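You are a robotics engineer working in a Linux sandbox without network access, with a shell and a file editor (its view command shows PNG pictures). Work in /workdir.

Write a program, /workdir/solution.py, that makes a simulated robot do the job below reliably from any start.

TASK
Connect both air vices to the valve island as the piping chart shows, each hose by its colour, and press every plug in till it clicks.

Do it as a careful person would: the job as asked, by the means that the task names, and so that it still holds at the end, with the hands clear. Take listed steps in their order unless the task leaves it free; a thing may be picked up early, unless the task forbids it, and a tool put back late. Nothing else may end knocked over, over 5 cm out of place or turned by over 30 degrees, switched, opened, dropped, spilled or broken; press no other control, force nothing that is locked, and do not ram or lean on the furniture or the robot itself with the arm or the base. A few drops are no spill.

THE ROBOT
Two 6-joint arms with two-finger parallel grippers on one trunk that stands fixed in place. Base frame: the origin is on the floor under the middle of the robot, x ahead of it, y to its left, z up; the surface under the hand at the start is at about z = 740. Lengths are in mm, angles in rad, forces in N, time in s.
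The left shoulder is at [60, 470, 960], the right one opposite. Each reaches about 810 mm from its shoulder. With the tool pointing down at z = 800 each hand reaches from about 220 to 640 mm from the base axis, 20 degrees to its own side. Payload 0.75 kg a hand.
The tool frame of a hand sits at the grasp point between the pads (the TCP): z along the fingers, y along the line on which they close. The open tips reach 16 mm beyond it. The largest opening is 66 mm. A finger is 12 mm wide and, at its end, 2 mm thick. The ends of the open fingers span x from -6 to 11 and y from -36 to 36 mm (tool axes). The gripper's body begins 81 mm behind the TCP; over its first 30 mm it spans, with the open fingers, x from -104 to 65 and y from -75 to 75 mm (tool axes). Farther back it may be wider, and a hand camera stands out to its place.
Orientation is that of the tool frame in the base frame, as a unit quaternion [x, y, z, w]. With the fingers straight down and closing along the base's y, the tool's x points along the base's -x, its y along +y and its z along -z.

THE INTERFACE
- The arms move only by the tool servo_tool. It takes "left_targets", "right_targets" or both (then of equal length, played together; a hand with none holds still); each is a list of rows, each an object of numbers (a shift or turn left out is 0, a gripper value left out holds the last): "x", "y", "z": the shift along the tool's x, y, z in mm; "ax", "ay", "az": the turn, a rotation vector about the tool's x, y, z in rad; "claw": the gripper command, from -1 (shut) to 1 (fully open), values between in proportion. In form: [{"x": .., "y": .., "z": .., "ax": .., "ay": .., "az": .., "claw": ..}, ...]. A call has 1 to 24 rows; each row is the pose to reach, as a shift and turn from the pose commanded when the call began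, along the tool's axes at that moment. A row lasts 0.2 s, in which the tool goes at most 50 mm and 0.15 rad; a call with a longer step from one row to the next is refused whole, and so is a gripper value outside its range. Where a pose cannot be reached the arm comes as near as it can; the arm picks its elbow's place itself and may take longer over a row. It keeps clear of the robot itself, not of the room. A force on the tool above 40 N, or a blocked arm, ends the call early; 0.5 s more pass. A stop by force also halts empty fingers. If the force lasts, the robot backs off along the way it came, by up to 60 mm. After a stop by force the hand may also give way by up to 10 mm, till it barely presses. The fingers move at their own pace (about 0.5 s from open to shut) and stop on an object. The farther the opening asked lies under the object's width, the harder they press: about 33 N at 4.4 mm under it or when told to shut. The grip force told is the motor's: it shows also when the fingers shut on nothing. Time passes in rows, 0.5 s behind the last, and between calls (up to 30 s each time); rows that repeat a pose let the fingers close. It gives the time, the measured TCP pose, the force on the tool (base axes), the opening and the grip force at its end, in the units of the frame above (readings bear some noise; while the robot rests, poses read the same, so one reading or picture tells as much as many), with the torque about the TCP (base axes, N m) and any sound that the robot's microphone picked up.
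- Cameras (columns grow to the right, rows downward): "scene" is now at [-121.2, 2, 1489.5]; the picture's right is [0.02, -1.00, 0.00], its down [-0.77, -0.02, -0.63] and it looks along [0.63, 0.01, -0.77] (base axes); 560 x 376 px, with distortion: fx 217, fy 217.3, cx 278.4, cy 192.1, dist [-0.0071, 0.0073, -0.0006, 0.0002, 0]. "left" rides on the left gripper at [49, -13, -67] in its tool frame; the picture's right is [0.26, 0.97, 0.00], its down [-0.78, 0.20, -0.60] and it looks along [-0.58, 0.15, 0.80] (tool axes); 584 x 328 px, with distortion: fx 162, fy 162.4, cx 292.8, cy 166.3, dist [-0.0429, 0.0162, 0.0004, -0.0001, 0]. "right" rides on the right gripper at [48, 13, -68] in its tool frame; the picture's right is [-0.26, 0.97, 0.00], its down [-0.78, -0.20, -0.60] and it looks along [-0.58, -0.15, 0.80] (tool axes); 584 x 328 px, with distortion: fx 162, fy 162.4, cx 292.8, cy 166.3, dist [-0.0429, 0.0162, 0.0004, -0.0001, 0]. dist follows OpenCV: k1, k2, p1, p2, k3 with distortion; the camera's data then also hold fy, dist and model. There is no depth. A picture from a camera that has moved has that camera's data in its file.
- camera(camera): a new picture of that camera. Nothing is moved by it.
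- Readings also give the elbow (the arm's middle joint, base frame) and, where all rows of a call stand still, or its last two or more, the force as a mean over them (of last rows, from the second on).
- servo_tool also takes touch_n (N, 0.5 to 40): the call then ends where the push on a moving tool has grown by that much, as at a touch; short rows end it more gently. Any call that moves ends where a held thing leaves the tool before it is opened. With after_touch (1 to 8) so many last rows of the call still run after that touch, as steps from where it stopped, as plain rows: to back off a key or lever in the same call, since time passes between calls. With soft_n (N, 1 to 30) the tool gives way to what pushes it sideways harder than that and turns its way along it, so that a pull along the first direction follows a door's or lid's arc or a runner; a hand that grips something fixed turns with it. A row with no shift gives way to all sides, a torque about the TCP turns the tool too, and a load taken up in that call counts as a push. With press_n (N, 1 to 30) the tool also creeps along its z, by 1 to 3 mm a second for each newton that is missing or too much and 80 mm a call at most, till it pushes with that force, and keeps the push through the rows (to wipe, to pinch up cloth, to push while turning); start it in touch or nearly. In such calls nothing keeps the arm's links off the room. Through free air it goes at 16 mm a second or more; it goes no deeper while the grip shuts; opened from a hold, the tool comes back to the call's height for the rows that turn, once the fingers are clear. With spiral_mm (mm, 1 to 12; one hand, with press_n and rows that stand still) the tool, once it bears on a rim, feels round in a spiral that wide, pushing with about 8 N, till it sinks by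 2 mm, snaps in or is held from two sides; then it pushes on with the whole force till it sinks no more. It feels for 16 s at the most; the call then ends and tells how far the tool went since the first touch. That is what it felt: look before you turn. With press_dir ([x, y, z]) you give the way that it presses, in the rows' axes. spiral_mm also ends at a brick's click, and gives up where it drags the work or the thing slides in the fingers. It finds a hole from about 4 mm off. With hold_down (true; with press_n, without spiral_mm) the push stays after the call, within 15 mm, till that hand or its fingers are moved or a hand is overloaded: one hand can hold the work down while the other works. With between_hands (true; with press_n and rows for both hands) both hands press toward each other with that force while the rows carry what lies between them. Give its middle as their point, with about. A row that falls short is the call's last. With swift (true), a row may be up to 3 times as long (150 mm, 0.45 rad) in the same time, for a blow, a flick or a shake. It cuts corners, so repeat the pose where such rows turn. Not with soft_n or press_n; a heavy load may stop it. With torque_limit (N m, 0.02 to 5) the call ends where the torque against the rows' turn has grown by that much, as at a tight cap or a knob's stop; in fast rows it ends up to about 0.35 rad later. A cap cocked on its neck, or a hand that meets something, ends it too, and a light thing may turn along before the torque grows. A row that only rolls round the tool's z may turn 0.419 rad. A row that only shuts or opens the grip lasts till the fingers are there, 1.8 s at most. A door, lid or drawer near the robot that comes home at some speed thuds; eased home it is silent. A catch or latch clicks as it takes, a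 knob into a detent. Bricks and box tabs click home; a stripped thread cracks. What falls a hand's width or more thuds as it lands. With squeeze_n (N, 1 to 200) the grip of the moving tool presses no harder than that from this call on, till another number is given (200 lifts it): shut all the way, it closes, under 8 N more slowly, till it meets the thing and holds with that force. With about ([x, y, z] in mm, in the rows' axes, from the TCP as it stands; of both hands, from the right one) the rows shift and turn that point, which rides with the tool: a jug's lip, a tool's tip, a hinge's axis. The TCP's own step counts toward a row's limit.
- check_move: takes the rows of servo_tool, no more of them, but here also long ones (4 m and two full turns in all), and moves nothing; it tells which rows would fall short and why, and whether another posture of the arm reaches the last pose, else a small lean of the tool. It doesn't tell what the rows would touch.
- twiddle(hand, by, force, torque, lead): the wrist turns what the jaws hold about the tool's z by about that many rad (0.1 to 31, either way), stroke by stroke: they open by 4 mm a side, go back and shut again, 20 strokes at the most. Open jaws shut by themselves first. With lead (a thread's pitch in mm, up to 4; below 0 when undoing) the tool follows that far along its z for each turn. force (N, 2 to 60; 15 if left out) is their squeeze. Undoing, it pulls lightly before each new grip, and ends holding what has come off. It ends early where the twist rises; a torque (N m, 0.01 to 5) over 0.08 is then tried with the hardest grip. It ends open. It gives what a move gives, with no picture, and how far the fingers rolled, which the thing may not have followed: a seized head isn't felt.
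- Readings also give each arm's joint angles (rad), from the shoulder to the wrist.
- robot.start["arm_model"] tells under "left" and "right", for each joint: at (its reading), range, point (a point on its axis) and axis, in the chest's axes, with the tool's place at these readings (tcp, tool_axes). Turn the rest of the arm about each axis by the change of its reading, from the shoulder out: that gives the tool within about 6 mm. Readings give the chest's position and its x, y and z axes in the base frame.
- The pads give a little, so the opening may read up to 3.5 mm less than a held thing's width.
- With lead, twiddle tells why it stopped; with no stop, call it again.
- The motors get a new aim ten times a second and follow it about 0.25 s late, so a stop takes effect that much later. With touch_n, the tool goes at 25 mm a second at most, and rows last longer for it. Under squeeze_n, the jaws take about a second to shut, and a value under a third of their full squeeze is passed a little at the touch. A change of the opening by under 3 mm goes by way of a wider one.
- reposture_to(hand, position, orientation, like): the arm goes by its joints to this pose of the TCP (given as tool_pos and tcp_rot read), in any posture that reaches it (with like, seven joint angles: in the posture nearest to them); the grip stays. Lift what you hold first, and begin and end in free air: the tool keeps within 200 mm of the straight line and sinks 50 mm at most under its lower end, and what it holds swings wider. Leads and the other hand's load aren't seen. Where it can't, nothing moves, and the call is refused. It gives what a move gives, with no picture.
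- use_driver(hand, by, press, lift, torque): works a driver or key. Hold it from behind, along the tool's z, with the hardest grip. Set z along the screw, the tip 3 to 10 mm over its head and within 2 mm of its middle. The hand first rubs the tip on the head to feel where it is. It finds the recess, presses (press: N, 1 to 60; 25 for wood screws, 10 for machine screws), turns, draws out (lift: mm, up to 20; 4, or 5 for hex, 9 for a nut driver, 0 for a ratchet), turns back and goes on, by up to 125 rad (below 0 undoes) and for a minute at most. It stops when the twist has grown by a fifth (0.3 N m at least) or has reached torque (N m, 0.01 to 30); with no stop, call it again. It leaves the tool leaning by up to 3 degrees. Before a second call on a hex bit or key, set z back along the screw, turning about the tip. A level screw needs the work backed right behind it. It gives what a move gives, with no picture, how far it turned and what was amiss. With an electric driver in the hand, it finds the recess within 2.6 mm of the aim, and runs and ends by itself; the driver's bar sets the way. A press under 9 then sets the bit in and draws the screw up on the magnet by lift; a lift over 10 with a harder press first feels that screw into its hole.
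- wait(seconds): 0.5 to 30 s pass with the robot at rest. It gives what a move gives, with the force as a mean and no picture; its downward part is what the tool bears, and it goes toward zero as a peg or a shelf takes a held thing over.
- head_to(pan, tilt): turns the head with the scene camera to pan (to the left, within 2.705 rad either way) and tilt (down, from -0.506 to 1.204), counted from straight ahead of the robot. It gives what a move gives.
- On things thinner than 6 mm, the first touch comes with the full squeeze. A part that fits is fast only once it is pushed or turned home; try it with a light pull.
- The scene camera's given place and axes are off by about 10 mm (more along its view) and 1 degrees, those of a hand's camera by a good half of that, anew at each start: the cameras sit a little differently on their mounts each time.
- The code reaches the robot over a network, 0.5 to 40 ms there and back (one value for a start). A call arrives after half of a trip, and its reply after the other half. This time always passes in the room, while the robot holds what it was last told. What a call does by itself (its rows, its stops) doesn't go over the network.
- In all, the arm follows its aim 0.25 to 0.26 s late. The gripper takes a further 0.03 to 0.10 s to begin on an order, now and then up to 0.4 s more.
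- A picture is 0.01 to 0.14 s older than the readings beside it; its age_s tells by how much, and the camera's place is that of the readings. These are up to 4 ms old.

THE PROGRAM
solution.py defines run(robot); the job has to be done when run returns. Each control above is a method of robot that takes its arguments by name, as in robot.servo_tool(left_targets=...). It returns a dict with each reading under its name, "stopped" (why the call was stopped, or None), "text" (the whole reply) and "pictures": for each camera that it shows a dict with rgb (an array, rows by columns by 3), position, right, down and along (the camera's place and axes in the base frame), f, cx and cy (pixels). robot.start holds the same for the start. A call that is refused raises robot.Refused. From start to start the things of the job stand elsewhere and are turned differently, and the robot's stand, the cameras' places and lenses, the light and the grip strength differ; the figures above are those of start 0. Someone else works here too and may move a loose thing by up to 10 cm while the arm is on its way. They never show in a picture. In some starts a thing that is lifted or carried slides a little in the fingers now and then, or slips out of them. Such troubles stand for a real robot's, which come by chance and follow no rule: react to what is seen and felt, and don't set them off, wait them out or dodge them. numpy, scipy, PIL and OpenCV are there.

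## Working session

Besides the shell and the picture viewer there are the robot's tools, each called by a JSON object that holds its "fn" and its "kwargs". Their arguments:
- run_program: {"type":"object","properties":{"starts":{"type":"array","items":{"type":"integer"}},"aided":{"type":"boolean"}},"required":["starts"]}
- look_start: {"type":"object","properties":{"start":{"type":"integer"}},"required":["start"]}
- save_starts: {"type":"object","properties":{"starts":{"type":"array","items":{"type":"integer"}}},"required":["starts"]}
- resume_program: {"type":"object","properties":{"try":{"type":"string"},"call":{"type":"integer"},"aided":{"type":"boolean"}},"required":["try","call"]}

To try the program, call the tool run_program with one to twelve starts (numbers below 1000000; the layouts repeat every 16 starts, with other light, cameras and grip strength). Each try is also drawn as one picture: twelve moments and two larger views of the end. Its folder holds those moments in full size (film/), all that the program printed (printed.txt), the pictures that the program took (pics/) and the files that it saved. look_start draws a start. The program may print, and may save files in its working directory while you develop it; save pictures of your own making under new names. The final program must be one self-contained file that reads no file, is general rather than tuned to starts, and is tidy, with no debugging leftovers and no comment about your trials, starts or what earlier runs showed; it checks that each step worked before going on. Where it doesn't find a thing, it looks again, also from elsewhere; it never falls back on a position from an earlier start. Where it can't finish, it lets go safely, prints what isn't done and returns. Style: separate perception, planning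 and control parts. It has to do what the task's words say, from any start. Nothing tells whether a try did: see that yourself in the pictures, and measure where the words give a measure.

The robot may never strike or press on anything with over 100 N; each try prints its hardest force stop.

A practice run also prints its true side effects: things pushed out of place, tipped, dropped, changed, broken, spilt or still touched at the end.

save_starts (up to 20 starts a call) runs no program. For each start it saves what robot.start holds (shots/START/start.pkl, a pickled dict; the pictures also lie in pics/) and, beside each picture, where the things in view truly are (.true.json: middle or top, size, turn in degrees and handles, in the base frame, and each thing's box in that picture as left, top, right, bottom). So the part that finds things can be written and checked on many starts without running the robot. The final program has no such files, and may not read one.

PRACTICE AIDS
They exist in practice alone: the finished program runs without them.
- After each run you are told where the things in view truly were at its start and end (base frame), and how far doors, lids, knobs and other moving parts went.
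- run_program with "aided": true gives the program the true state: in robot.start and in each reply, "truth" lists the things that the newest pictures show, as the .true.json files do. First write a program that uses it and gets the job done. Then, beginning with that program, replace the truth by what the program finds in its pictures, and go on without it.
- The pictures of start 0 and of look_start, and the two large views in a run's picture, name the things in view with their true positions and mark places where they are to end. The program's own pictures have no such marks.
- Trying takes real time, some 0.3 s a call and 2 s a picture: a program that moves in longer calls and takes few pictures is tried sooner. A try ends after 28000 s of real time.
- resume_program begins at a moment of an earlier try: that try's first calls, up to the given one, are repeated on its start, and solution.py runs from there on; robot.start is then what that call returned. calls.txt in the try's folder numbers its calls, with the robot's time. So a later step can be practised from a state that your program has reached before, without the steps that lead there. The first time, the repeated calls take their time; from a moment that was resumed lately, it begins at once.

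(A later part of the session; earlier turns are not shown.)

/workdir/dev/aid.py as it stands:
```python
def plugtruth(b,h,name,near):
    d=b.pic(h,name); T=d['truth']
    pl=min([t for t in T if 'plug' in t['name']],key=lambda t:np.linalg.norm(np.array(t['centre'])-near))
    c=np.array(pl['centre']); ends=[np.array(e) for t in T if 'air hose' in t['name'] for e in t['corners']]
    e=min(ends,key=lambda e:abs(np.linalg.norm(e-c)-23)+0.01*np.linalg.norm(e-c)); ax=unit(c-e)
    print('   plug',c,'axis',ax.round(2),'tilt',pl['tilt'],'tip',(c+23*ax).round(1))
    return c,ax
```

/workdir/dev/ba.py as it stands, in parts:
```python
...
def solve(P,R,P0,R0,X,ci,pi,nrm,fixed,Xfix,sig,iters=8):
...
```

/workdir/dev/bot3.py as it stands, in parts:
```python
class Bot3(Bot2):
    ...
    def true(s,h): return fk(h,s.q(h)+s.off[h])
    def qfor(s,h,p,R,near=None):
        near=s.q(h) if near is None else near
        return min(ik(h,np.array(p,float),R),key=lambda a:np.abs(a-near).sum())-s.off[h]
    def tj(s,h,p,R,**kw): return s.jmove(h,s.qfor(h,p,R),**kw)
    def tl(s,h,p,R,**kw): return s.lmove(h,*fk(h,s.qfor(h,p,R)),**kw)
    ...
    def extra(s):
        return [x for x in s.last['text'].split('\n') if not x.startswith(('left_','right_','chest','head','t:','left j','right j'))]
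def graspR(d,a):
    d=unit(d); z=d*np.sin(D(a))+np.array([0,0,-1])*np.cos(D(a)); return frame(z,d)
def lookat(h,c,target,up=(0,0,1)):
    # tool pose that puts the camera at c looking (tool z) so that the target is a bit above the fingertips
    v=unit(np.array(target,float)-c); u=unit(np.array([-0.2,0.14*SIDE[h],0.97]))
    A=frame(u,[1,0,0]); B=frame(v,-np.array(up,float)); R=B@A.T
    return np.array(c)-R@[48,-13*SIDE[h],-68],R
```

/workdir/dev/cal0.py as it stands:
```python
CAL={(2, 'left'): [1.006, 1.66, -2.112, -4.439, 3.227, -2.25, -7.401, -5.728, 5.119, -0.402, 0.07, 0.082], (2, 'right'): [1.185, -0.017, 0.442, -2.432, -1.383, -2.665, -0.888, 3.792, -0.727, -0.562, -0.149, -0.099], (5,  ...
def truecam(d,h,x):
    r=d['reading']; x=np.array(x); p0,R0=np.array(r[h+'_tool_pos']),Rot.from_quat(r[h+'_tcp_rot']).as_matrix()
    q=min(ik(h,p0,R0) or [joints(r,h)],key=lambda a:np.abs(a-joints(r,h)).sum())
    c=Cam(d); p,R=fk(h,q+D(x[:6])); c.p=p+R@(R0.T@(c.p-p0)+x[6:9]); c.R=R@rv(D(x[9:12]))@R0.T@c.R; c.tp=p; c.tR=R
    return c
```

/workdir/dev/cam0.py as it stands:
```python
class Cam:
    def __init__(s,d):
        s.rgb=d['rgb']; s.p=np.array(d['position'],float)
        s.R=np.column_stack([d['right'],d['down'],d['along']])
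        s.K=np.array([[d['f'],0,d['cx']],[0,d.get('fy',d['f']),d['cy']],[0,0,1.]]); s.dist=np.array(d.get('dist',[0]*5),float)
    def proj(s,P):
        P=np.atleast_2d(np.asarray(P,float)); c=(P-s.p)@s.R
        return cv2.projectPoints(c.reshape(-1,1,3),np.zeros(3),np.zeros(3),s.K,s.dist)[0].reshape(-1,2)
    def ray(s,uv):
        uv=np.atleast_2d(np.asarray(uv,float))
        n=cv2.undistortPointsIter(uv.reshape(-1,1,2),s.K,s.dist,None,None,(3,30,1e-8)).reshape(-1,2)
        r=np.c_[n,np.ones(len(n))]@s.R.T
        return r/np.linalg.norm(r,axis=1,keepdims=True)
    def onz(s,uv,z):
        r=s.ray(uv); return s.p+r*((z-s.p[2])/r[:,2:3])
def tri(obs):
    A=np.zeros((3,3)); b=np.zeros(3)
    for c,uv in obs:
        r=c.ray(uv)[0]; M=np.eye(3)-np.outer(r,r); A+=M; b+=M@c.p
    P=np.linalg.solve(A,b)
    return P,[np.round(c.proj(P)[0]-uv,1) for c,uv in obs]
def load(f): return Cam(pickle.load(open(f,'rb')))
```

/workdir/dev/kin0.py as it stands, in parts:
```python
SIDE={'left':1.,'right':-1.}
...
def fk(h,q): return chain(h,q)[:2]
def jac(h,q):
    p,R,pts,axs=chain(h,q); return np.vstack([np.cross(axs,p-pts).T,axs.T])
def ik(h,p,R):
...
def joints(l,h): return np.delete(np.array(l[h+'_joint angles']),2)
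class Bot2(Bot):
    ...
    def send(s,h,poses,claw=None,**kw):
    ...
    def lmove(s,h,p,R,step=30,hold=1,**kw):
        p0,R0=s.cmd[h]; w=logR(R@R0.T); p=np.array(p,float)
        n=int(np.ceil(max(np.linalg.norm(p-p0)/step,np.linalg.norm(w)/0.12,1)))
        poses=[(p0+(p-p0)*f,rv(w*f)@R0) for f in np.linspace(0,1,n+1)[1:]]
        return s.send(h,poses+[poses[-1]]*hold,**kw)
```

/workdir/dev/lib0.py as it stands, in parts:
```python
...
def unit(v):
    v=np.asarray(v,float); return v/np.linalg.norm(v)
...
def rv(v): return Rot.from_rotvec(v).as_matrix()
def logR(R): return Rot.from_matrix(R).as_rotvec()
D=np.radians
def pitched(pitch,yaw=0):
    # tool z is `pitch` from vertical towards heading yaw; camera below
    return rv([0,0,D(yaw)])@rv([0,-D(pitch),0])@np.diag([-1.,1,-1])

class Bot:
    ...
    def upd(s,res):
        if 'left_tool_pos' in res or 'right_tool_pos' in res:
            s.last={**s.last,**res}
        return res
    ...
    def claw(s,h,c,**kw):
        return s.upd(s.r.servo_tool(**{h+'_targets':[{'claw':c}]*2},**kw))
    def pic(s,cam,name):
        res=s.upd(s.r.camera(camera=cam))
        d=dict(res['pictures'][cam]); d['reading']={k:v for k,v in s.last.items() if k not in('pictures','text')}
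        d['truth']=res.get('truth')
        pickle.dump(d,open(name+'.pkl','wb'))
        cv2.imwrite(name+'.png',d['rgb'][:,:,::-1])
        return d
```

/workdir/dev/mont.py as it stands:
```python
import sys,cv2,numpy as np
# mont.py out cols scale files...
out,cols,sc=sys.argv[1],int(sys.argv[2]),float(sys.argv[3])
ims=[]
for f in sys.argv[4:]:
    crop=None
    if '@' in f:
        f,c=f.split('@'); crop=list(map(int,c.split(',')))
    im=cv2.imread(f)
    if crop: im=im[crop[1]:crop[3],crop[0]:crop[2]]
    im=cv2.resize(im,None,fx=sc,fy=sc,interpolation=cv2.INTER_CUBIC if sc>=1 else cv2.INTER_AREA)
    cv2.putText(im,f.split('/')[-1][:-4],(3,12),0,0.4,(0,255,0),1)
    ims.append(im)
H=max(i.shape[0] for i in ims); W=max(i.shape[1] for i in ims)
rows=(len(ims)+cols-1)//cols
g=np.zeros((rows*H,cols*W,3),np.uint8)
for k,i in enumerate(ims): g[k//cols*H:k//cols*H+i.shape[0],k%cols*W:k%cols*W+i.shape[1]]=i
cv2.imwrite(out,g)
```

View /workdir/v/a.png

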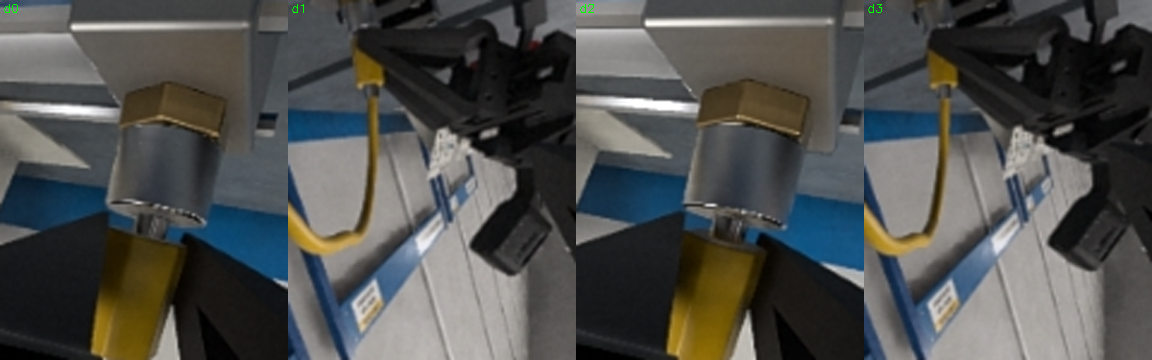

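```bash
cd /workdir/dev; cat > t7.py <<'EOF'
for f in ('lib0','cam0','kin0','cal0'): exec(open(f+'.py').read())
np.set_printoptions(suppress=True,linewidth=200)
d='../runs/006_start2/'; h='left'
rd=[pickle.load(open(d+n+'.pkl','rb'))['reading'] for n in ['c4']+[f'd{i}' for i in range(12)]]
def pose(r): return np.array(r[h+'_tool_pos']),Rot.from_quat(r[h+'_tcp_rot']).as_matrix()
p0,R0=pose(rd[0]); q0=joints(rd[0],h)
for i,r in enumerate(rd):
    q=joints(r,h); qc=min(ik(h,p0-[0,0,2.5*i],R0),key=lambda a:np.abs(a-q).sum())
    J=jac(h,q); J[:3]/=1000
    print(i,np.degrees(qc-q).round(2),'JtF',(J.T@np.r_[r[h+'_ft_force'],r[h+'_moment']]).round(2),r[h+'_ft_force'])
print(J.round(3), np.degrees(q).round(1))
EOF
python3 t7.py
```

```text
0 [ 0.04 -0.03  0.    0.28 -0.06 -0.22] JtF [-0.37 -2.66 -2.82  0.25  0.68 -0.09] [3.7, 0.0, 5.8]
1 [ 0.04 -0.02 -0.1   0.09 -0.08  0.01] JtF [-0.58 -2.41 -2.58  0.29  0.56 -0.08] [3.5, 0.4, 5.2]
2 [ 0.04 -0.06 -0.08  0.17  0.02 -0.08] JtF [-0.51 -2.18 -1.93  0.17  0.41 -0.1 ] [2.0, 0.7, 5.1]
3 [-0.07  0.19 -0.19 -0.12 -0.11  0.08] JtF [-0.92 -3.29 -2.12  0.26  0.62 -0.09] [0.3, 2.0, 8.0]
4 [-0.07  0.38 -0.18 -0.2  -0.29 -0.03] JtF [-0.84 -3.76 -1.94  0.27  0.75 -0.04] [-1.3, 2.1, 9.4]
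5 [-0.07  0.57 -0.18 -0.35 -0.54  0.06] JtF [ 0.07 -5.01 -0.76  0.07  1.09  0.04] [-8.0, 1.3, 13.8]
6 [-0.07  0.83 -0.18 -0.23 -0.66 -0.01] JtF [-0.05 -5.99 -2.38  0.2   1.59 -0.  ] [-4.8, 1.0, 15.1]
7 [ 0.04  1.14 -0.19  0.09 -0.73 -0.3 ] JtF [-0.21 -6.82 -1.86  0.11  1.65 -0.07] [-8.2, 2.2, 17.8]
8 [-0.07  1.23 -0.09 -0.23 -0.97 -0.16] JtF [-0.   -6.97 -2.2   0.18  1.83  0.02] [-7.4, 1.4, 17.9]
9 [-0.07  1.49 -0.11 -0.1  -0.98 -0.3 ] JtF [ 0.46 -8.02 -2.5   0.08  2.26 -0.01] [-8.7, 0.8, 20.5]
10 [-0.07  1.8  -0.02  0.06 -0.88 -0.42] JtF [ 0.16 -8.22 -2.13  0.12  2.15  0.02] [-10.2, 1.7, 21.4]
11 [-0.07  2.01 -0.04 -0.02 -1.   -0.41] JtF [ 0.23 -8.99 -2.61  0.13  2.46  0.01] [-10.2, 1.6, 23.1]
12 [-0.07  2.16 -0.07 -0.06 -1.19 -0.33] JtF [ 0.4  -9.45 -2.79  0.11  2.69  0.01] [-10.6, 1.3, 24.1]
[[-0.098 -0.117 -0.375  0.059  0.07   0.   ]
 [-0.448  0.011  0.034  0.084 -0.098  0.   ]
 [ 0.    -0.455 -0.293  0.026  0.159  0.   ]
 [-0.     0.091  0.091 -0.453 -0.553 -0.755]
 [-0.     0.996  0.996  0.041 -0.796  0.356]
 [-1.     0.     0.     0.89  -0.245  0.551]] [   5.2   20.6  132.3  147.5   32.1 -158.9]
```

```bash
cd /workdir/dev; cat > t8.py <<'EOF'
for f in ('lib0','cam0','kin0','cal0'): exec(open(f+'.py').read())
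np.set_printoptions(suppress=True,linewidth=200)
from scipy.optimize import least_squares
for st in (2,5):
  H=pickle.load(open(f'../runs/004_start{st}/hist.pkl','rb'))
  for h in SIDE:
    S=[(cmd,r) for hh,cmd,r in H if hh==h]
    st0=pickle.load(open(f'../shots/{st}/start.pkl','rb'))
    p0=np.array(st0[h+'_tool_pos']); R0=Rot.from_quat(st0[h+'_tcp_rot']).as_matrix()
    def errs(x):
        # unknown command at the start: rigid change of all later commands
        Rr=rv(D(x[3:6])); out=[]
        for (p,R),r in S:
            q=min(ik(h,np.array(r[h+'_tool_pos']),Rot.from_quat(r[h+'_tcp_rot']).as_matrix()) or [joints(r,h)],key=lambda a:np.abs(a-joints(r,h)).sum())
            sol=ik(h,p0+x[:3]+Rr@(p-p0),Rr@R)
            qc=min(sol,key=lambda a:np.abs(a-q).sum()); out.append(qc-q)
        return np.array(out)
    Js=[jac(h,joints(r,h))*np.array([1e-3]*3+[1]*3)[:,None] for _,r in S]; F=np.array([r[h+'_ft_force'] for _,r in S]); M=np.array([r[h+'_moment'] for _,r in S])
    for name in ('pinv3x6','first3','full'):
        def res(x):
            E=errs(x); out=[]
            for e,J,f in zip(E,Js,F):
                t=-x[6:12]*100*e
                if name=='pinv3x6': g=np.linalg.pinv(J[:3].T)@t
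                elif name=='first3': g=np.linalg.solve(J[:3,:3].T,t[:3])
                else: g=np.linalg.solve(J.T,t)[:3]
                out.append(g+x[12:15]-f)
            return np.r_[np.ravel(out),x[:6]*0.3,x[12:]*0.1]
        s=least_squares(res,np.r_[np.zeros(6),np.ones(6),np.zeros(3)],max_nfev=15)
        print(st,h,name,'rms',np.sqrt(np.mean(s.fun**2)).round(2),'of',F.std().round(1),s.x.round(2))
    E=np.degrees(errs(s.x)); print('  e pct10/90',np.percentile(E,10,0).round(2),np.percentile(E,90,0).round(2))
EOF
time python3 t8.py
```

```text
2 left pinv3x6 rms 5.98 of 10.4 [ -5.06  -3.11  17.21  -2.46  -2.69  -0.72   0.84   1.44   3.75   2.76   2.62  60.01  14.09 -15.54  13.09]
2 left first3 rms 6.68 of 10.4 [-11.59 -14.01   3.06  -3.35   0.27  -2.98   0.65   0.73   1.12   9.17  13.52  -1.99   2.14 -11.38  -2.46]
2 left full rms 5.59 of 10.4 [ 0.96 -5.05 -1.49 -0.28 -0.28 -0.1   0.59  1.74  0.2   7.05 -0.1  -0.26  4.26 -3.37 -1.51]
  e pct10/90 [ 0.26 -0.96 -2.26 -0.35 -1.   -0.12] [ 0.75  1.52 -0.07  0.23  0.61  0.79]
2 right pinv3x6 rms 4.2 of 10.5 [-12.78  10.08  30.17   4.03   0.66   1.67   0.65   1.13   4.57   0.92   1.87   1.     2.77   9.26  15.89]
2 right first3 rms 5.11 of 10.5 [ -5.09   7.29  -4.64   0.89   2.35   0.57   1.87   0.58   1.85  34.31 -10.05  54.58  11.32  13.96  -4.52]
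2 right full rms 3.82 of 10.5 [-0.54  4.04 -0.43  0.95  1.48 -0.32  1.44  1.49  0.63  0.13 -1.   -0.06  8.02  6.72 -1.69]
  e pct10/90 [-0.36 -0.79 -2.    0.95 -0.13 -0.71] [0.21 1.76 0.35 2.19 0.92 0.23]
5 left pinv3x6 rms 4.44 of 11.0 [ -4.29  -2.76  18.45  -2.5   -1.38  -0.69   0.74   1.19   6.21   2.29   3.22   9.45   6.53 -11.56  12.24]
5 left first3 rms 5.5 of 11.0 [  6.43   4.19   9.75  -2.87   0.93   0.83  -0.25   0.59   2.45 -24.44  -6.1   -3.61   4.86  -6.13  -0.39]
5 left full rms 4.11 of 11.0 [-2.34 -4.13  1.34 -0.02  0.46 -0.41 -0.48  1.53  1.02 -1.5  -0.62  0.42  2.87 -0.73  0.43]
  e pct10/90 [ 0.52 -1.55 -1.29 -0.26 -0.1  -0.23] [0.89 0.89 0.18 0.55 0.86 0.76]
5 right pinv3x6 rms 4.16 of 9.8 [-14.3    7.97   9.68   0.59  -1.78   1.79   2.32   0.87   4.84   4.9   -0.5  -13.     2.12  17.52   5.91]
5 right first3 rms 4.36 of 9.8 [-10.69   2.71  16.79   2.45  -0.15   1.9   -1.44   0.66   2.32  -6.33   2.94   5.1   12.4    1.26   3.29]
5 right full rms 2.71 of 9.8 [-6.36  6.13 -1.25 -0.68 -1.44  1.14  0.82  1.54  0.57  0.72  0.6  -1.2   0.56  3.36  0.86]
  e pct10/90 [ 1.22 -1.64 -1.27 -2.14 -0.65  0.21] [ 1.74  1.05  0.   -1.4   0.46  1.3 ]
real	0m13.847s
user	0m12.787s
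sys	0m0.133s
```

```bash
cd /workdir/dev; cat > bot4.py <<'EOF'
PLAY=D(np.array([0.25,1.25,0.7,0.4,0.45,0.45]))
COMP=D(np.array([0.15,0.32,0.25,0.8,0.55,0.8]))
class Bot4(Bot3):
    def qc(s,h):
        qm=s.q(h); return min(ik(h,*s.cmd[h]) or [qm],key=lambda a:np.abs(a-qm).sum())
    def sync(s,h,q):
        p,R=fk(h,q); s.upd(s.r.reposture_to(hand=h,position=p.tolist(),orientation=Rot.from_matrix(R).as_quat().tolist(),like=np.insert(q,2,0).tolist())); s.cmd[h]=(p,R)
        print('sync e',np.degrees(q-s.q(h)).round(2))
    def qsend(s,h,qs,**kw):
        poses=[]; prev=s.qc(h)
        for q in qs:
            a,b=fk(h,prev),fk(h,q); n=int(max(np.linalg.norm(a[0]-b[0])/40,np.linalg.norm(logR(a[1].T@b[1]))/0.13))+1
            poses+=[fk(h,prev+(q-prev)*(k+1)/n) for k in range(n)]; prev=q
        return s.send(h,poses,**kw)
    def descent(s,h,q,d=(0,0,-1)):
        J=jac(h,q); J=J*np.array([1,1,1,300,300,300])[:,None]
        return J.T@np.linalg.solve(J@J.T+25*np.eye(6),np.r_[d,0,0,0])
    def hop(s,h,p,R,n=3,tol=0.7,d=(0,0,-1),**kw):
        goal=s.qfor(h,p,R); sg=np.where(s.descent(h,goal,d)>=-1e-5,1.,-1.)
        if not hasattr(s,'bias'): s.bias={}
        key=(h,tuple(sg)); bias=s.bias.get(key,sg*PLAY*0.7)
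        for i in range(n):
            q=goal+bias
            s.qsend(h,[q-sg*PLAY*2.2,q-sg*PLAY*2.2,q-sg*PLAY*1.2,q-sg*PLAY*0.5,q-sg*PLAY*0.2,q,q],**kw)
            bias=q-s.q(h); pt,Rt=s.true(h); e=np.array(p)-pt
            print('   hop err',e.round(1),np.degrees(logR(R@Rt.T)).round(1),'e',np.degrees(bias).round(2))
            s.bias[key]=bias
            if np.linalg.norm(e)<tol: break
    def logq(s,h,tag):
        q=s.q(h); J=jac(h,q); J[:3]/=1000; l=s.last; p,R=s.true(h)
        print(tag,p.round(1),'z',R[:,2].round(3),'e',np.degrees(s.qc(h)-q).round(2),'JtF',(J.T@np.r_[l[h+'_ft_force'],l[h+'_moment']]).round(1),'F',l[h+'_ft_force'],'w',l[h+'_width'],[x for x in s.extra() if 'stops so far' not in x])
EOF
cat > e6.py <<'EOF'
np.set_printoptions(suppress=True,linewidth=250)
def run(robot):
    b=Bot4(robot,2); h='left'
    for k in SIDE: b.sync(k,ik(k,np.array([300,430*SIDE[k],1020.]),pitched(0))[0])
    b.upd(robot.head_to(pan=0.15,tilt=0.9))
    P=np.array([406,245,748.]); d=np.array([0.03,1,0]); R=graspR(d,35)
    G=P-unit(d)*5-R@[2,0,10]
    b.tj(h,G+[0,0,100],R,claw=0.1)
    b.hop(h,G+[0,0,20],R); b.pic(h,'a0')
    p0,R0=b.cmd[h]
    for dz in (10,16,20,23,26,29,32):
        b.lmove(h,p0-[0,0,dz],R0,hold=2,step=5); b.logq(h,f'down {dz}')
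    b.pic(h,'a1')
    b.claw(h,-1); b.logq(h,'shut'); c,ax=plugtruth(b,h,'a2',P)
    b.tl(h,G+[0,0,120],R); b.logq(h,'lift'); c,ax=plugtruth(b,h,'a3',P+[0,0,120])
    R2=pitched(55,-5); O=np.array([510.7,347.3,823.])
    b.tl(h,[330,400,930],pitched(55,-60),step=20); b.logq(h,'turned'); b.pic('scene','b0')
    b.tl(h,O+[-5,5,90],R2,step=20); b.logq(h,'hover'); b.pic('scene','b1'); print(np.degrees(b.q(h)))
    b.tj('right',*lookat('right',np.array([490,150,900.]),[510,340,840]))
    for i,dz in enumerate((25,8,5)):
        c,ax=plugtruth(b,h,f'c{i}',b.true(h)[0]); e=O+[0,0,dz]-(c+23*ax)
        b.hop(h,b.true(h)[0]+e,R2)
    plugtruth(b,h,'c4',b.true(h)[0]); b.pic('right','c5')
EOF
cat lib0.py kin0.py cam0.py cal0.py bot3.py bot4.py aid.py e6.py > ../solution.py
```

```text
(no output)
```

{"fn": "run_program", "kwargs": {"starts": [2], "aided": true}}

```text
start 2: the program crashed; ended at 30 s after 24 calls; force stops 1, the hardest at 40 N; side effects: none; picture: runs/008_start2/film.png
truly, at the start (base frame, mm): blue air hose middle [246.0, -37.0, 744.0]; blue hose plug middle [261.0, 175.0, 748.0], turned -152.0 degrees; blue hose plug middle [230.0, -250.0, 748.0], turned -130.0 degrees; yellow air hose middle [332.0, -3.0, 744.0]; yellow hose plug middle [321.0, 210.0, 748.0], turned 167.0 degrees; yellow hose plug middle [321.0, -214.0, 748.0], turned 42.0 degrees; blue air hose middle [334.0, 68.0, 748.0]; blue hose plug middle [350.0, 278.0, 748.0], turned 1.0 degrees; blue hose plug middle [272.0, -135.0, 749.0], turned 160.0 degrees; yellow air hose middle [401.0, 32.0, 744.0]; yellow hose plug middle [408.0, 245.0, 748.0], turned -151.0 degrees; yellow hose plug middle [395.0, -181.0, 748.0], turned -150.0 degrees; piping chart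 middle [714.0, -28.0, 873.0], turned -86.0 degrees
truly, at the end (base frame, mm): blue air hose middle [246.0, -37.0, 744.0]; blue hose plug middle [261.0, 175.0, 748.0], turned -152.0 degrees; blue hose plug middle [230.0, -250.0, 748.0], turned -130.0 degrees; yellow air hose middle [332.0, -3.0, 744.0]; yellow hose plug middle [321.0, 210.0, 748.0], turned 167.0 degrees; yellow hose plug middle [321.0, -214.0, 748.0], turned 42.0 degrees; blue air hose middle [334.0, 68.0, 748.0]; blue hose plug middle [350.0, 278.0, 748.0], turned 1.0 degrees; blue hose plug middle [272.0, -135.0, 749.0], turned 160.0 degrees; yellow air hose middle [371.0, 192.0, 751.0]; yellow hose plug middle [332.0, 401.0, 750.0], turned -77.0 degrees; yellow hose plug middle [399.0, -19.0, 748.0], turned 46.0 degrees
2 231.1 749.9] z [ 0.026  0.573 -0.819] e [-0.05 -0.23 -0.37 -0.1  -0.29 -0.03] JtF [ 0.2 -1.6  0.9  0.2  1.6  0. ] F [-4.3, 2.3, 6.7] w 35.7 []
down 29 [407.3 231.1 749.8] z [ 0.026  0.573 -0.819] e [-0.04  0.13 -0.42 -0.13 -0.58  0.09] JtF [-0.3 -2.2  2.6  0.2  2.9 -0. ] F [-9.0, 7.5, 11.2] w 36.0 []
down 32 [407.7 231.  749.6] z [ 0.03   0.573 -0.819] e [-0.08  0.52 -0.55  0.03 -0.72  0.29] JtF [-0.7 -3.7  3.2  0.1  4.3 -0.1] F [-11.3, 10.0, 17.3] w 36.5 []
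shut [407.4 230.5 750.1] z [ 0.033  0.578 -0.816] e [-0.27  0.42 -0.38  0.26 -1.04  0.62] JtF [0.3 0.1 1.1 0.1 0.6 0. ] F [-3.8, 2.1, 1.4] w 17.1 ['stopped in row 1 (left hand): the force on the tool passed its limit at 40 N (the readings are from after the stop); the commanded pose is now the measured one']
   plug [411. 244. 748.] axis [0.09 1.   0.  ] tilt 90 tip [413.  266.9 748. ]
lift [399.5 235.2 863.9] z [-0.001  0.598 -0.802] e [-0.39 -1.34 -0.68  0.06 -0.32  0.09] JtF [-0.2  2.9  2.3  0.4 -0.2  0. ] F [-3.0, 3.1, -7.0] w 18.3 []
   plug [402. 250. 860.] axis [0.04 1.   0.  ] tilt 91 tip [403. 273. 860.]
turned [331.2 400.6 939.4] z [ 0.399 -0.71  -0.58 ] e [-0.13  1.46  1.49  2.3  -1.14 -3.1 ] JtF [-0.5 -0.9 -1.9  0.7 -0.4 -0. ] F [3.1, 0.3, 3.5] w 17.7 ['heard: thud']
hover [469.1 364.4 937. ] z [ 0.823 -0.249 -0.51 ] e [   7.22    9.47   -9.76 -121.63  -34.5   136.48] JtF [-0.3 -0.1  3.1  0.  -0.8  0. ] F [-10.2, 3.1, 0.4] w 17.7 ['left hand out of reach, approached as far as the arm can: row 7 (row 7: joint 4 at its end (1 is at the shoulder); short by 4.0 mm and 0.017 rad)']
[  11.86698731   -3.45917117  141.87318381  173.11764242   14.32703625 -171.20983487]
Traceback (most recent call last):
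  File "solution.py", line 234, in run
    b.tj('right',*lookat('right',np.array([490,150,900.]),[510,340,840]))
    ~~~~^^^^^^^^^^^^^^^^^^^^^^^^^^^^^^^^^^^^^^^^^^^^^^^^^^^^^^^^^^^^^^^^^
  File "solution.py", line 158, in tj
    def tj(s,h,p,R,**kw): return s.jmove(h,s.qfor(h,p,R),**kw)
                                           ~~~~~~^^^^^^^
  File "solution.py", line 157, in qfor
    return min(ik(h,np.array(p,float),R),key=lambda a:np.abs(a-near).sum())-s.off[h]
           ~~~^^^^^^^^^^^^^^^^^^^^^^^^^^^^^^^^^^^^^^^^^^^^^^^^^^^^^^^^^^^^^
ValueError: min() iterable argument is empty
```

```bash
cd /workdir/runs/008_start2; head -12 printed.txt | cut -c1-220; python3 -c "
import pickle
for n in ('a2','a3'): print(n,pickle.load(open(n+'.pkl','rb'))['reading']['left_grasp_force'])"; python3 /workdir/dev/mont.py /workdir/v/a.png 4 2.4 a0.png@250,60,370,210 a1.png@250,60,370,210 a2.png@250,60,370,210 a3.png@250,60,370,210
```

```text
sync e [-0.09 -1.46  0.35 -0.25 -0.36 -0.05]
sync e [-0.55 -1.24  0.23  0.12 -0.29 -0.57]
   hop err [ 3.9 -3.5 10.9] [-0.7 -0.8  0. ] e [ 0.15 -0.34 -0.98 -0.28  0.26  0.11]
   hop err [ 0.2  0.8 -2.3] [-0.   0.  -0.1] e [ 0.08 -0.17 -0.79 -0.39 -0.15  0.1 ]
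   hop err [ 0.1 -0.1  0.4] [ 0.1 -0.1 -0.1] e [ 0.14 -0.21 -0.75 -0.53 -0.16  0.1 ]
down 10 [407.  231.5 764.2] z [ 0.022  0.575 -0.818] e [ 0.01 -0.53 -0.27 -0.18 -0.29  0.1 ] JtF [-1.2  1.   4.8  0.5  3.2  0. ] F [-10.4, 10.8, 4.9] w 36.0 []
down 16 [407.2 231.2 758.9] z [ 0.024  0.573 -0.819] e [-0.01 -0.4  -0.3  -0.17 -0.24  0.18] JtF [-0.8 -0.2  2.7  0.2  2.4 -0. ] F [-6.2, 6.4, 5.6] w 36.0 []
down 20 [407.6 230.6 755.6] z [ 0.025  0.572 -0.82 ] e [-0.03 -0.34 -0.2  -0.17 -0.29  0.2 ] JtF [-0.1 -0.8  1.3  0.2  1.6  0. ] F [-3.9, 2.7, 5.2] w 36.0 []
down 23 [407.  231.2 751.3] z [ 0.025  0.574 -0.819] e [-0.07 -0.46 -0.31 -0.07 -0.21  0.06] JtF [-0.3  0.1  2.8  0.4  2.3 -0. ] F [-6.9, 5.4, 5.1] w 36.0 []
down 26 [407.2 231.1 749.9] z [ 0.026  0.573 -0.819] e [-0.05 -0.23 -0.37 -0.1  -0.29 -0.03] JtF [ 0.2 -1.6  0.9  0.2  1.6  0. ] F [-4.3, 2.3, 6.7] w 35.7 []
down 29 [407.3 231.1 749.8] z [ 0.026  0.573 -0.819] e [-0.04  0.13 -0.42 -0.13 -0.58  0.09] JtF [-0.3 -2.2  2.6  0.2  2.9 -0. ] F [-9.0, 7.5, 11.2] w 36.0 []
down 32 [407.7 231.  749.6] z [ 0.03   0.573 -0.819] e [-0.08  0.52 -0.55  0.03 -0.72  0.29] JtF [-0.7 -3.7  3.2  0.1  4.3 -0.1] F [-11.3, 10.0, 17.3] w 36.5 []
a2 33.0
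a3 1.7
```

View /workdir/v/a.png

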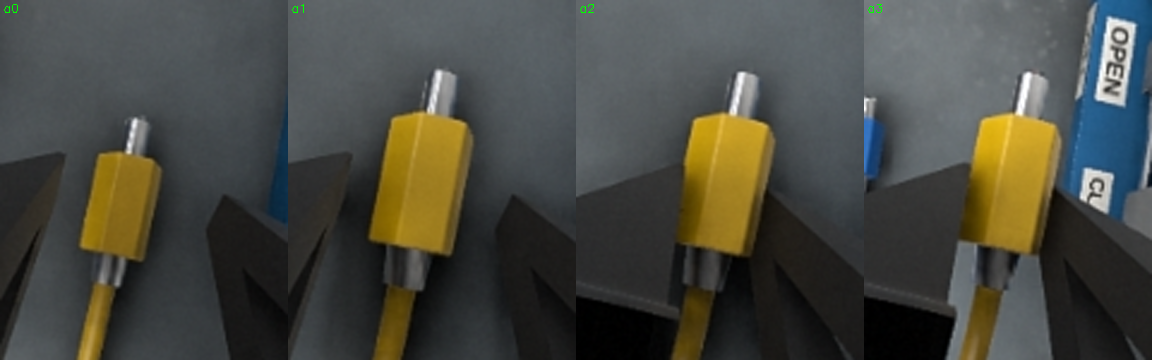

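```bash
cd /workdir/dev; cat > e6.py <<'EOF'
np.set_printoptions(suppress=True,linewidth=250)
def run(robot):
    b=Bot4(robot,2); h='left'
    for k in SIDE: b.sync(k,ik(k,np.array([300,430*SIDE[k],1020.]),pitched(0))[0])
    b.upd(robot.head_to(pan=0.15,tilt=0.9))
    P=np.array([408,245,748.]); d=np.array([0.03,1,0]); R=graspR(d,35)
    G=P-unit(d)*1-R@[2,0,10]
    b.tj(h,G+[0,0,100],R,claw=0.1)
    b.hop(h,G+[0,0,20],R)
    p0,R0=b.cmd[h]
    for dz in (18,26):
        b.lmove(h,p0-[0,0,dz],R0,hold=2,step=5); b.logq(h,f'down {dz}')
    b.lmove(h,p0-[0,0,23],R0,hold=2,step=5)
    b.claw(h,-1); b.logq(h,'shut'); c,ax=plugtruth(b,h,'a2',P)
    b.tl(h,G+[0,0,120],R,claw=-1); b.logq(h,'lift'); c,ax=plugtruth(b,h,'a3',P+[0,0,120])
    R2=pitched(55,-40); O=np.array([510.7,347.3,823.])
    b.tj(h,[330,400,930],pitched(55,-70)); b.logq(h,'turned'); b.pic('scene','b0'); print(np.degrees(b.q(h)))
    b.tj(h,O+[-5,5,90],R2); b.logq(h,'hover'); d=b.pic('scene','b1'); print(np.degrees(b.q(h)),[(t['centre'],t['tilt']) for t in d['truth'] if t['name']=='yellow hose plug'])
    b.tj('right',*lookat('right',np.array([430,100,880.]),[510,340,830]))
    for i,dz in enumerate((25,8,5)):
        c,ax=plugtruth(b,h,f'c{i}',b.true(h)[0]); e=O+[0,0,dz]-(c+23*ax)
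        b.hop(h,b.true(h)[0]+e,R2)
    plugtruth(b,h,'c4',b.true(h)[0]); b.pic('right','c5')
    p0,R0=b.cmd[h]
    for dz in (5,8,11,14):
        b.lmove(h,p0-[0,0,dz],R0,hold=2,step=5); b.logq(h,f'down {dz}'); plugtruth(b,h,f'd{dz}',b.true(h)[0])
    q0=b.qc(h); J=jac(h,b.q(h))[:3]/1000
    for F in (4,8,12,16,20,24,28):
        b.qsend(h,[q0+COMP*(J.T@[0,0,-F])]*3); b.logq(h,f'push {F}'); plugtruth(b,h,f'f{F}',b.true(h)[0])
        if b.last['stopped'] or 'click' in b.last['text']: break
    b.pic('right','g0')
EOF
cat lib0.py kin0.py cam0.py cal0.py bot3.py bot4.py aid.py e6.py > ../solution.py
```

```text
(no output)
```

{"fn": "run_program", "kwargs": {"starts": [2], "aided": true}}

```text
start 2: the program ran to its end; ended at 62 s after 56 calls; force stops 0; side effects: hose yellow a is still touched; hose yellow is still touched; picture: runs/009_start2/film.png
truly, at the start (base frame, mm): blue air hose middle [246.0, -37.0, 744.0]; blue hose plug middle [261.0, 175.0, 748.0], turned -152.0 degrees; blue hose plug middle [230.0, -250.0, 748.0], turned -130.0 degrees; yellow air hose middle [332.0, -3.0, 744.0]; yellow hose plug middle [321.0, 210.0, 748.0], turned 167.0 degrees; yellow hose plug middle [321.0, -214.0, 748.0], turned 42.0 degrees; blue air hose middle [334.0, 68.0, 748.0]; blue hose plug middle [350.0, 278.0, 748.0], turned 1.0 degrees; blue hose plug middle [272.0, -135.0, 749.0], turned 160.0 degrees; yellow air hose middle [401.0, 32.0, 744.0]; yellow hose plug middle [408.0, 245.0, 748.0], turned -151.0 degrees; yellow hose plug middle [395.0, -181.0, 748.0], turned -150.0 degrees; piping chart middle [714.0, -28.0, 873.0], turned -86.0 degrees
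truly, at the end (base frame, mm): blue air hose middle [246.0, -37.0, 744.0]; blue hose plug middle [261.0, 175.0, 748.0], turned -152.0 degrees; blue hose plug middle [230.0, -250.0, 748.0], turned -130.0 degrees; yellow air hose middle [332.0, -3.0, 744.0]; yellow hose plug middle [321.0, 210.0, 748.0], turned 167.0 degrees; yellow hose plug middle [321.0, -214.0, 748.0], turned 42.0 degrees; blue air hose middle [334.0, 68.0, 748.0]; blue hose plug middle [350.0, 278.0, 748.0], turned 1.0 degrees; blue hose plug middle [272.0, -135.0, 749.0], turned 160.0 degrees; yellow air hose middle [499.0, 228.0, 885.0]; yellow hose plug middle [507.0, 348.0, 843.0], turned -10.0 degrees; yellow hose plug middle [436.0, 111.0, 759.0], turned -178.0 degrees; piping chart middle [714.0, -28.0, 873.0], turned -86.0 degrees
F [0.2, 0.4, 6.6] w 16.8 []
   plug [513. 346. 847.] axis [-0.04  0.   -1.  ] tilt 4 tip [512. 346. 824.]
down 8 [509.9 354.  854.1] z [ 0.634 -0.529 -0.564] e [ 0.19  0.08  0.07 -0.33 -0.09  0.41] JtF [-0.4 -3.5 -1.5  0.2  0.6 -0.1] F [-2.5, 1.2, 8.8] w 16.8 []
   plug [514. 346. 847.] axis [-0.04  0.04 -1.  ] tilt 4 tip [513. 347. 824.]
down 11 [510.3 353.8 854. ] z [ 0.636 -0.53  -0.561] e [ 0.17  0.52  0.11  0.13  0.05 -0.16] JtF [-0.2 -4.4 -2.1  0.3  1.1 -0.1] F [-2.5, 1.1, 10.6] w 16.8 []
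   plug [514. 346. 847.] axis [-0.04  0.04 -1.  ] tilt 4 tip [513. 347. 824.]
down 14 [510.8 353.9 854. ] z [ 0.639 -0.531 -0.557] e [ 0.21  0.92  0.1   0.34  0.06 -0.71] JtF [-0.4 -5.2 -1.9  0.3  1.1 -0. ] F [-4.7, 1.8, 13.3] w 16.8 []
   plug [515. 345. 847.] axis [-0.04  0.   -1.  ] tilt 3 tip [514. 345. 824.]
push 4 [511.  353.8 853.8] z [ 0.638 -0.534 -0.555] e [ 0.29  1.35  0.45  0.19 -0.53 -0.53] JtF [-0.4 -7.1 -4.2  0.7  2.1 -0. ] F [-1.7, 1.3, 16.1] w 16.8 []
   plug [515. 345. 847.] axis [-0.04  0.   -1.  ] tilt 3 tip [514. 345. 824.]
push 8 [511.5 353.6 853.4] z [ 0.639 -0.533 -0.554] e [ 0.23  1.81  0.8  -0.2  -0.81 -0.43] JtF [-1.1 -9.1 -5.5  1.   2.6  0. ] F [-1.5, 3.3, 20.5] w 16.8 []
   plug [515. 345. 847.] axis [-0.04  0.   -1.  ] tilt 3 tip [514. 345. 824.]
push 12 [511.6 353.5 853.3] z [ 0.642 -0.53  -0.553] e [ 0.12  2.39  0.99 -1.03 -1.01  0.25] JtF [ -0.2 -10.6  -7.9   1.3   3.3  -0. ] F [3.0, -0.3, 22.5] w 16.8 []
   plug [515. 345. 847.] axis [-0.04  0.04 -1.  ] tilt 3 tip [514. 346. 824.]
push 16 [511.3 353.8 853. ] z [ 0.642 -0.53  -0.555] e [ 0.16  2.97  1.25 -1.05 -1.28 -0.12] JtF [  0.3 -11.1  -6.7   1.2   3.9   0.2] F [-2.3, -0.3, 24.3] w 16.8 []
   plug [515. 345. 847.] axis [-0.04  0.   -1.  ] tilt 2 tip [514. 345. 824.]
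push 20 [510.4 354.2 851.6] z [ 0.637 -0.53  -0.559] e [ 0.25  3.46  1.56 -0.58 -1.5  -0.7 ] JtF [  1.  -13.2  -8.9   1.5   4.7   0.1] F [0.5, -2.4, 28.3] w 16.8 []
   plug [514. 345. 847.] axis [-0.04  0.   -1.  ] tilt 1 tip [513. 345. 824.]
push 24 [510.  354.6 850.3] z [ 0.638 -0.527 -0.561] e [ 0.19  3.95  1.68 -1.32 -1.69  0.24] JtF [ -0.  -15.7 -11.5   1.9   5.2  -0. ] F [4.0, -0.5, 32.9] w 16.8 []
   plug [514. 346. 847.] axis [ 0.  0. -1.] tilt 0 tip [514. 346. 824.]
push 28 [503.7 356.3 838.3] z [ 0.621 -0.52  -0.586] e [ 0.25  3.58  1.36 -1.18 -1.46  0.32] JtF [ -0.8 -14.8 -10.3   1.6   4.3  -0.2] F [2.6, 1.0, 32.0] w 14.8 []
   plug [507. 348. 843.] axis [ 0.1  -0.1  -0.99] tilt 10 tip [509.3 345.7 820.2]
```

```bash
cd /workdir/runs/009_start2; cut -c1-230 printed.txt | grep -v "hop err" | head -40; python3 /workdir/dev/mont.py /workdir/v/a.png 4 2.4 a3.png@250,60,370,210 c4.png@250,40,370,190 c5.png@240,60,360,210 g0.png@240,60,360,210 $(ls d14.png f*.png | grep -v film | tail -2 | sed 's/$/@250,40,370,190/') b0.png@150,90,270,240 b1.png@150,90,270,240
```

```text
sync e [ 0.06 -1.49  0.3  -0.36 -0.26  0.11]
sync e [-0.37 -1.22  0.19 -0.08 -0.12 -0.35]
down 18 [408.8 236.6 756.6] z [ 0.017  0.578 -0.816] e [ 0.06 -0.68 -0.17 -0.22 -0.52  0.33] JtF [-1.3  0.9  4.5  0.4  3.2  0. ] F [-9.4, 9.8, 5.5] w 36.0 []
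down 26 [408.6 236.2 749.8] z [ 0.02   0.575 -0.818] e [ 0.01 -0.4  -0.34 -0.25 -0.44  0.14] JtF [-0.9  0.3  5.4  0.7  3.8  0.1] F [-13.7, 12.1, 8.2] w 35.7 []
shut [409.5 236.  749.9] z [ 0.022  0.574 -0.818] e [ 0.05 -0.79 -0.2  -0.12 -0.05 -0.33] JtF [ 0.2 -2.1 -2.1 -0.4 -0.3 -0. ] F [3.9, -3.7, 3.1] w 17.1 []
   plug [412. 244. 748.] axis [0.04 1.   0.  ] tilt 90 tip [413. 267. 748.]
lift [402.7 241.8 853.7] z [-0.008  0.601 -0.8  ] e [-0.02 -2.38 -1.06  0.07  0.72 -0.21] JtF [-0.1  3.5  2.5  0.6 -0.3  0. ] F [-3.1, 2.9, -8.4] w 17.1 []
   plug [405. 250. 850.] axis [0.04 1.   0.  ] tilt 92 tip [406. 273. 850.]
turned [329.1 399.  923.1] z [ 0.256 -0.772 -0.582] e [-0.49 -1.55  0.31  0.67  0.28 -0.52] JtF [-1.6  0.6 -3.1  1.  -1.8 -0. ] F [11.1, 4.1, -3.6] w 16.8 []
[ -21.8756633    -6.44354092  145.36154261   67.52306284   62.42276586 -129.18729961]
hover [498.3 353.5 906.2] z [ 0.616 -0.527 -0.585] e [ 0.2   0.05 -1.36 -0.24 -0.24  0.82] JtF [ 0.4 -0.8  2.7 -0.7  0.6 -0.1] F [-11.2, 2.3, 3.1] w 16.8 []
[   1.03477376    8.76155524  129.22972833  102.72352235   27.44691982 -121.83242823] [([321.0, 210.0, 748.0], 90), ([321.0, -214.0, 748.0], 90), ([502.0, 345.0, 897.0], 5), ([435.0, 116.0, 759.0], 42)]
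   plug [504. 345. 898.] axis [-0.04  0.04 -1.  ] tilt 5 tip [503. 346. 875.]
   plug [512. 345. 872.] axis [-0.04  0.   -1.  ] tilt 4 tip [511. 345. 849.]
   plug [510. 347. 855.] axis [-0.09  0.04 -1.  ] tilt 5 tip [508.  348.  832.1]
   plug [513. 347. 851.] axis [-0.04  0.04 -1.  ] tilt 4 tip [512. 348. 828.]
down 5 [508.9 354.8 854.4] z [ 0.627 -0.529 -0.571] e [ 0.31 -0.17  0.13  0.42  0.01  0.03] JtF [-0.3 -2.8 -1.8  0.3  0.4 -0.1] F [0.2, 0.4, 6.6] w 16.8 []
   plug [513. 346. 847.] axis [-0.04  0.   -1.  ] tilt 4 tip [512. 346. 824.]
down 8 [509.9 354.  854.1] z [ 0.634 -0.529 -0.564] e [ 0.19  0.08  0.07 -0.33 -0.09  0.41] JtF [-0.4 -3.5 -1.5  0.2  0.6 -0.1] F [-2.5, 1.2, 8.8] w 16.8 []
   plug [514. 346. 847.] axis [-0.04  0.04 -1.  ] tilt 4 tip [513. 347. 824.]
down 11 [510.3 353.8 854. ] z [ 0.636 -0.53  -0.561] e [ 0.17  0.52  0.11  0.13  0.05 -0.16] JtF [-0.2 -4.4 -2.1  0.3  1.1 -0.1] F [-2.5, 1.1, 10.6] w 16.8 []
   plug [514. 346. 847.] axis [-0.04  0.04 -1.  ] tilt 4 tip [513. 347. 824.]
down 14 [510.8 353.9 854. ] z [ 0.639 -0.531 -0.557] e [ 0.21  0.92  0.1   0.34  0.06 -0.71] JtF [-0.4 -5.2 -1.9  0.3  1.1 -0. ] F [-4.7, 1.8, 13.3] w 16.8 []
   plug [515. 345. 847.] axis [-0.04  0.   -1.  ] tilt 3 tip [514. 345. 824.]
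push 4 [511.  353.8 853.8] z [ 0.638 -0.534 -0.555] e [ 0.29  1.35  0.45  0.19 -0.53 -0.53] JtF [-0.4 -7.1 -4.2  0.7  2.1 -0. ] F [-1.7, 1.3, 16.1] w 16.8 []
   plug [515. 345. 847.] axis [-0.04  0.   -1.  ] tilt 3 tip [514. 345. 824.]
push 8 [511.5 353.6 853.4] z [ 0.639 -0.533 -0.554] e [ 0.23  1.81  0.8  -0.2  -0.81 -0.43] JtF [-1.1 -9.1 -5.5  1.   2.6  0. ] F [-1.5, 3.3, 20.5] w 16.8 []
   plug [515. 345. 847.] axis [-0.04  0.   -1.  ] tilt 3 tip [514. 345. 824.]
push 12 [511.6 353.5 853.3] z [ 0.642 -0.53  -0.553] e [ 0.12  2.39  0.99 -1.03 -1.01  0.25] JtF [ -0.2 -10.6  -7.9   1.3   3.3  -0. ] F [3.0, -0.3, 22.5] w 16.8 []
   plug [515. 345. 847.] axis [-0.04  0.04 -1.  ] tilt 3 tip [514. 346. 824.]
push 16 [511.3 353.8 853. ] z [ 0.642 -0.53  -0.555] e [ 0.16  2.97  1.25 -1.05 -1.28 -0.12] JtF [  0.3 -11.1  -6.7   1.2   3.9   0.2] F [-2.3, -0.3, 24.3] w 16.8 []
   plug [515. 345. 847.] axis [-0.04  0.   -1.  ] tilt 2 tip [514. 345. 824.]
push 20 [510.4 354.2 851.6] z [ 0.637 -0.53  -0.559] e [ 0.25  3.46  1.56 -0.58 -1.5  -0.7 ] JtF [  1.  -13.2  -8.9   1.5   4.7   0.1] F [0.5, -2.4, 28.3] w 16.8 []
   plug [514. 345. 847.] axis [-0.04  0.   -1.  ] tilt 1 tip [513. 345. 824.]
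push 24 [510.  354.6 850.3] z [ 0.638 -0.527 -0.561] e [ 0.19  3.95  1.68 -1.32 -1.69  0.24] JtF [ -0.  -15.7 -11.5   1.9   5.2  -0. ] F [4.0, -0.5, 32.9] w 16.8 []
   plug [514. 346. 847.] axis [ 0.  0. -1.] tilt 0 tip [514. 346. 824.]
push 28 [503.7 356.3 838.3] z [ 0.621 -0.52  -0.586] e [ 0.25  3.58  1.36 -1.18 -1.46  0.32] JtF [ -0.8 -14.8 -10.3   1.6   4.3  -0.2] F [2.6, 1.0, 32.0] w 14.8 []
   plug [507. 348. 843.] axis [ 0.1  -0.1  -0.99] tilt 10 tip [509.3 345.7 820.2]
```

View /workdir/v/a.png

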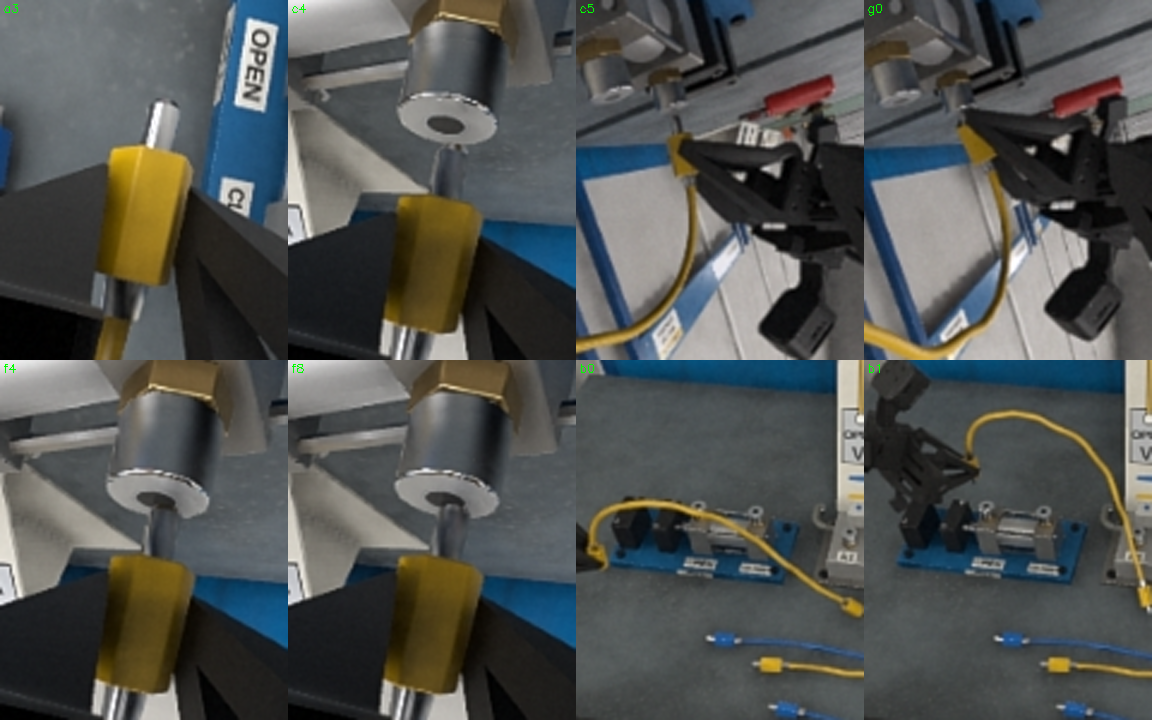

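```bash
cd /workdir/dev; grep -n camera ../runs/009_start2/calls.txt | sed -n 5,11p; cat > e7.py <<'EOF'
np.set_printoptions(suppress=True,linewidth=250)
def run(robot):
    b=Bot4(robot,2); h='left'
    R=b.true(h)[1]; pd=(R.T@[0,0,-1.]).tolist(); b.logq(h,'start')
    res=b.upd(robot.servo_tool(left_targets=[{'claw':-1}]*4,press_n=6,press_dir=pd,spiral_mm=4)); b.cmd[h]=b.pose(h); b.logq(h,'spiral')
    plugtruth(b,h,'d0',b.true(h)[0])
    q0=b.qc(h); J=jac(h,b.q(h))[:3]/1000; dn=b.descent(h,q0)
    for F in (4,8,12,16,20,24,28,32):
        b.qsend(h,[q0+COMP*(J.T@[0,0,-F])+dn*F/6]*3,claw=-1); b.logq(h,f'push {F}'); plugtruth(b,h,f'f{F:02d}',b.true(h)[0])
        if b.last['stopped'] or 'click' in b.last['text']: break
    b.pic('right','g0')
EOF
cat lib0.py kin0.py cam0.py cal0.py bot3.py bot4.py aid.py e7.py > ../solution.py
```

```text
20:20 32.2 s camera
24:24 38.2 s camera
28:28 43.9 s camera
32:32 49.6 s camera
33:33 49.6 s camera
35:35 50.8 s camera
37:37 51.9 s camera
```

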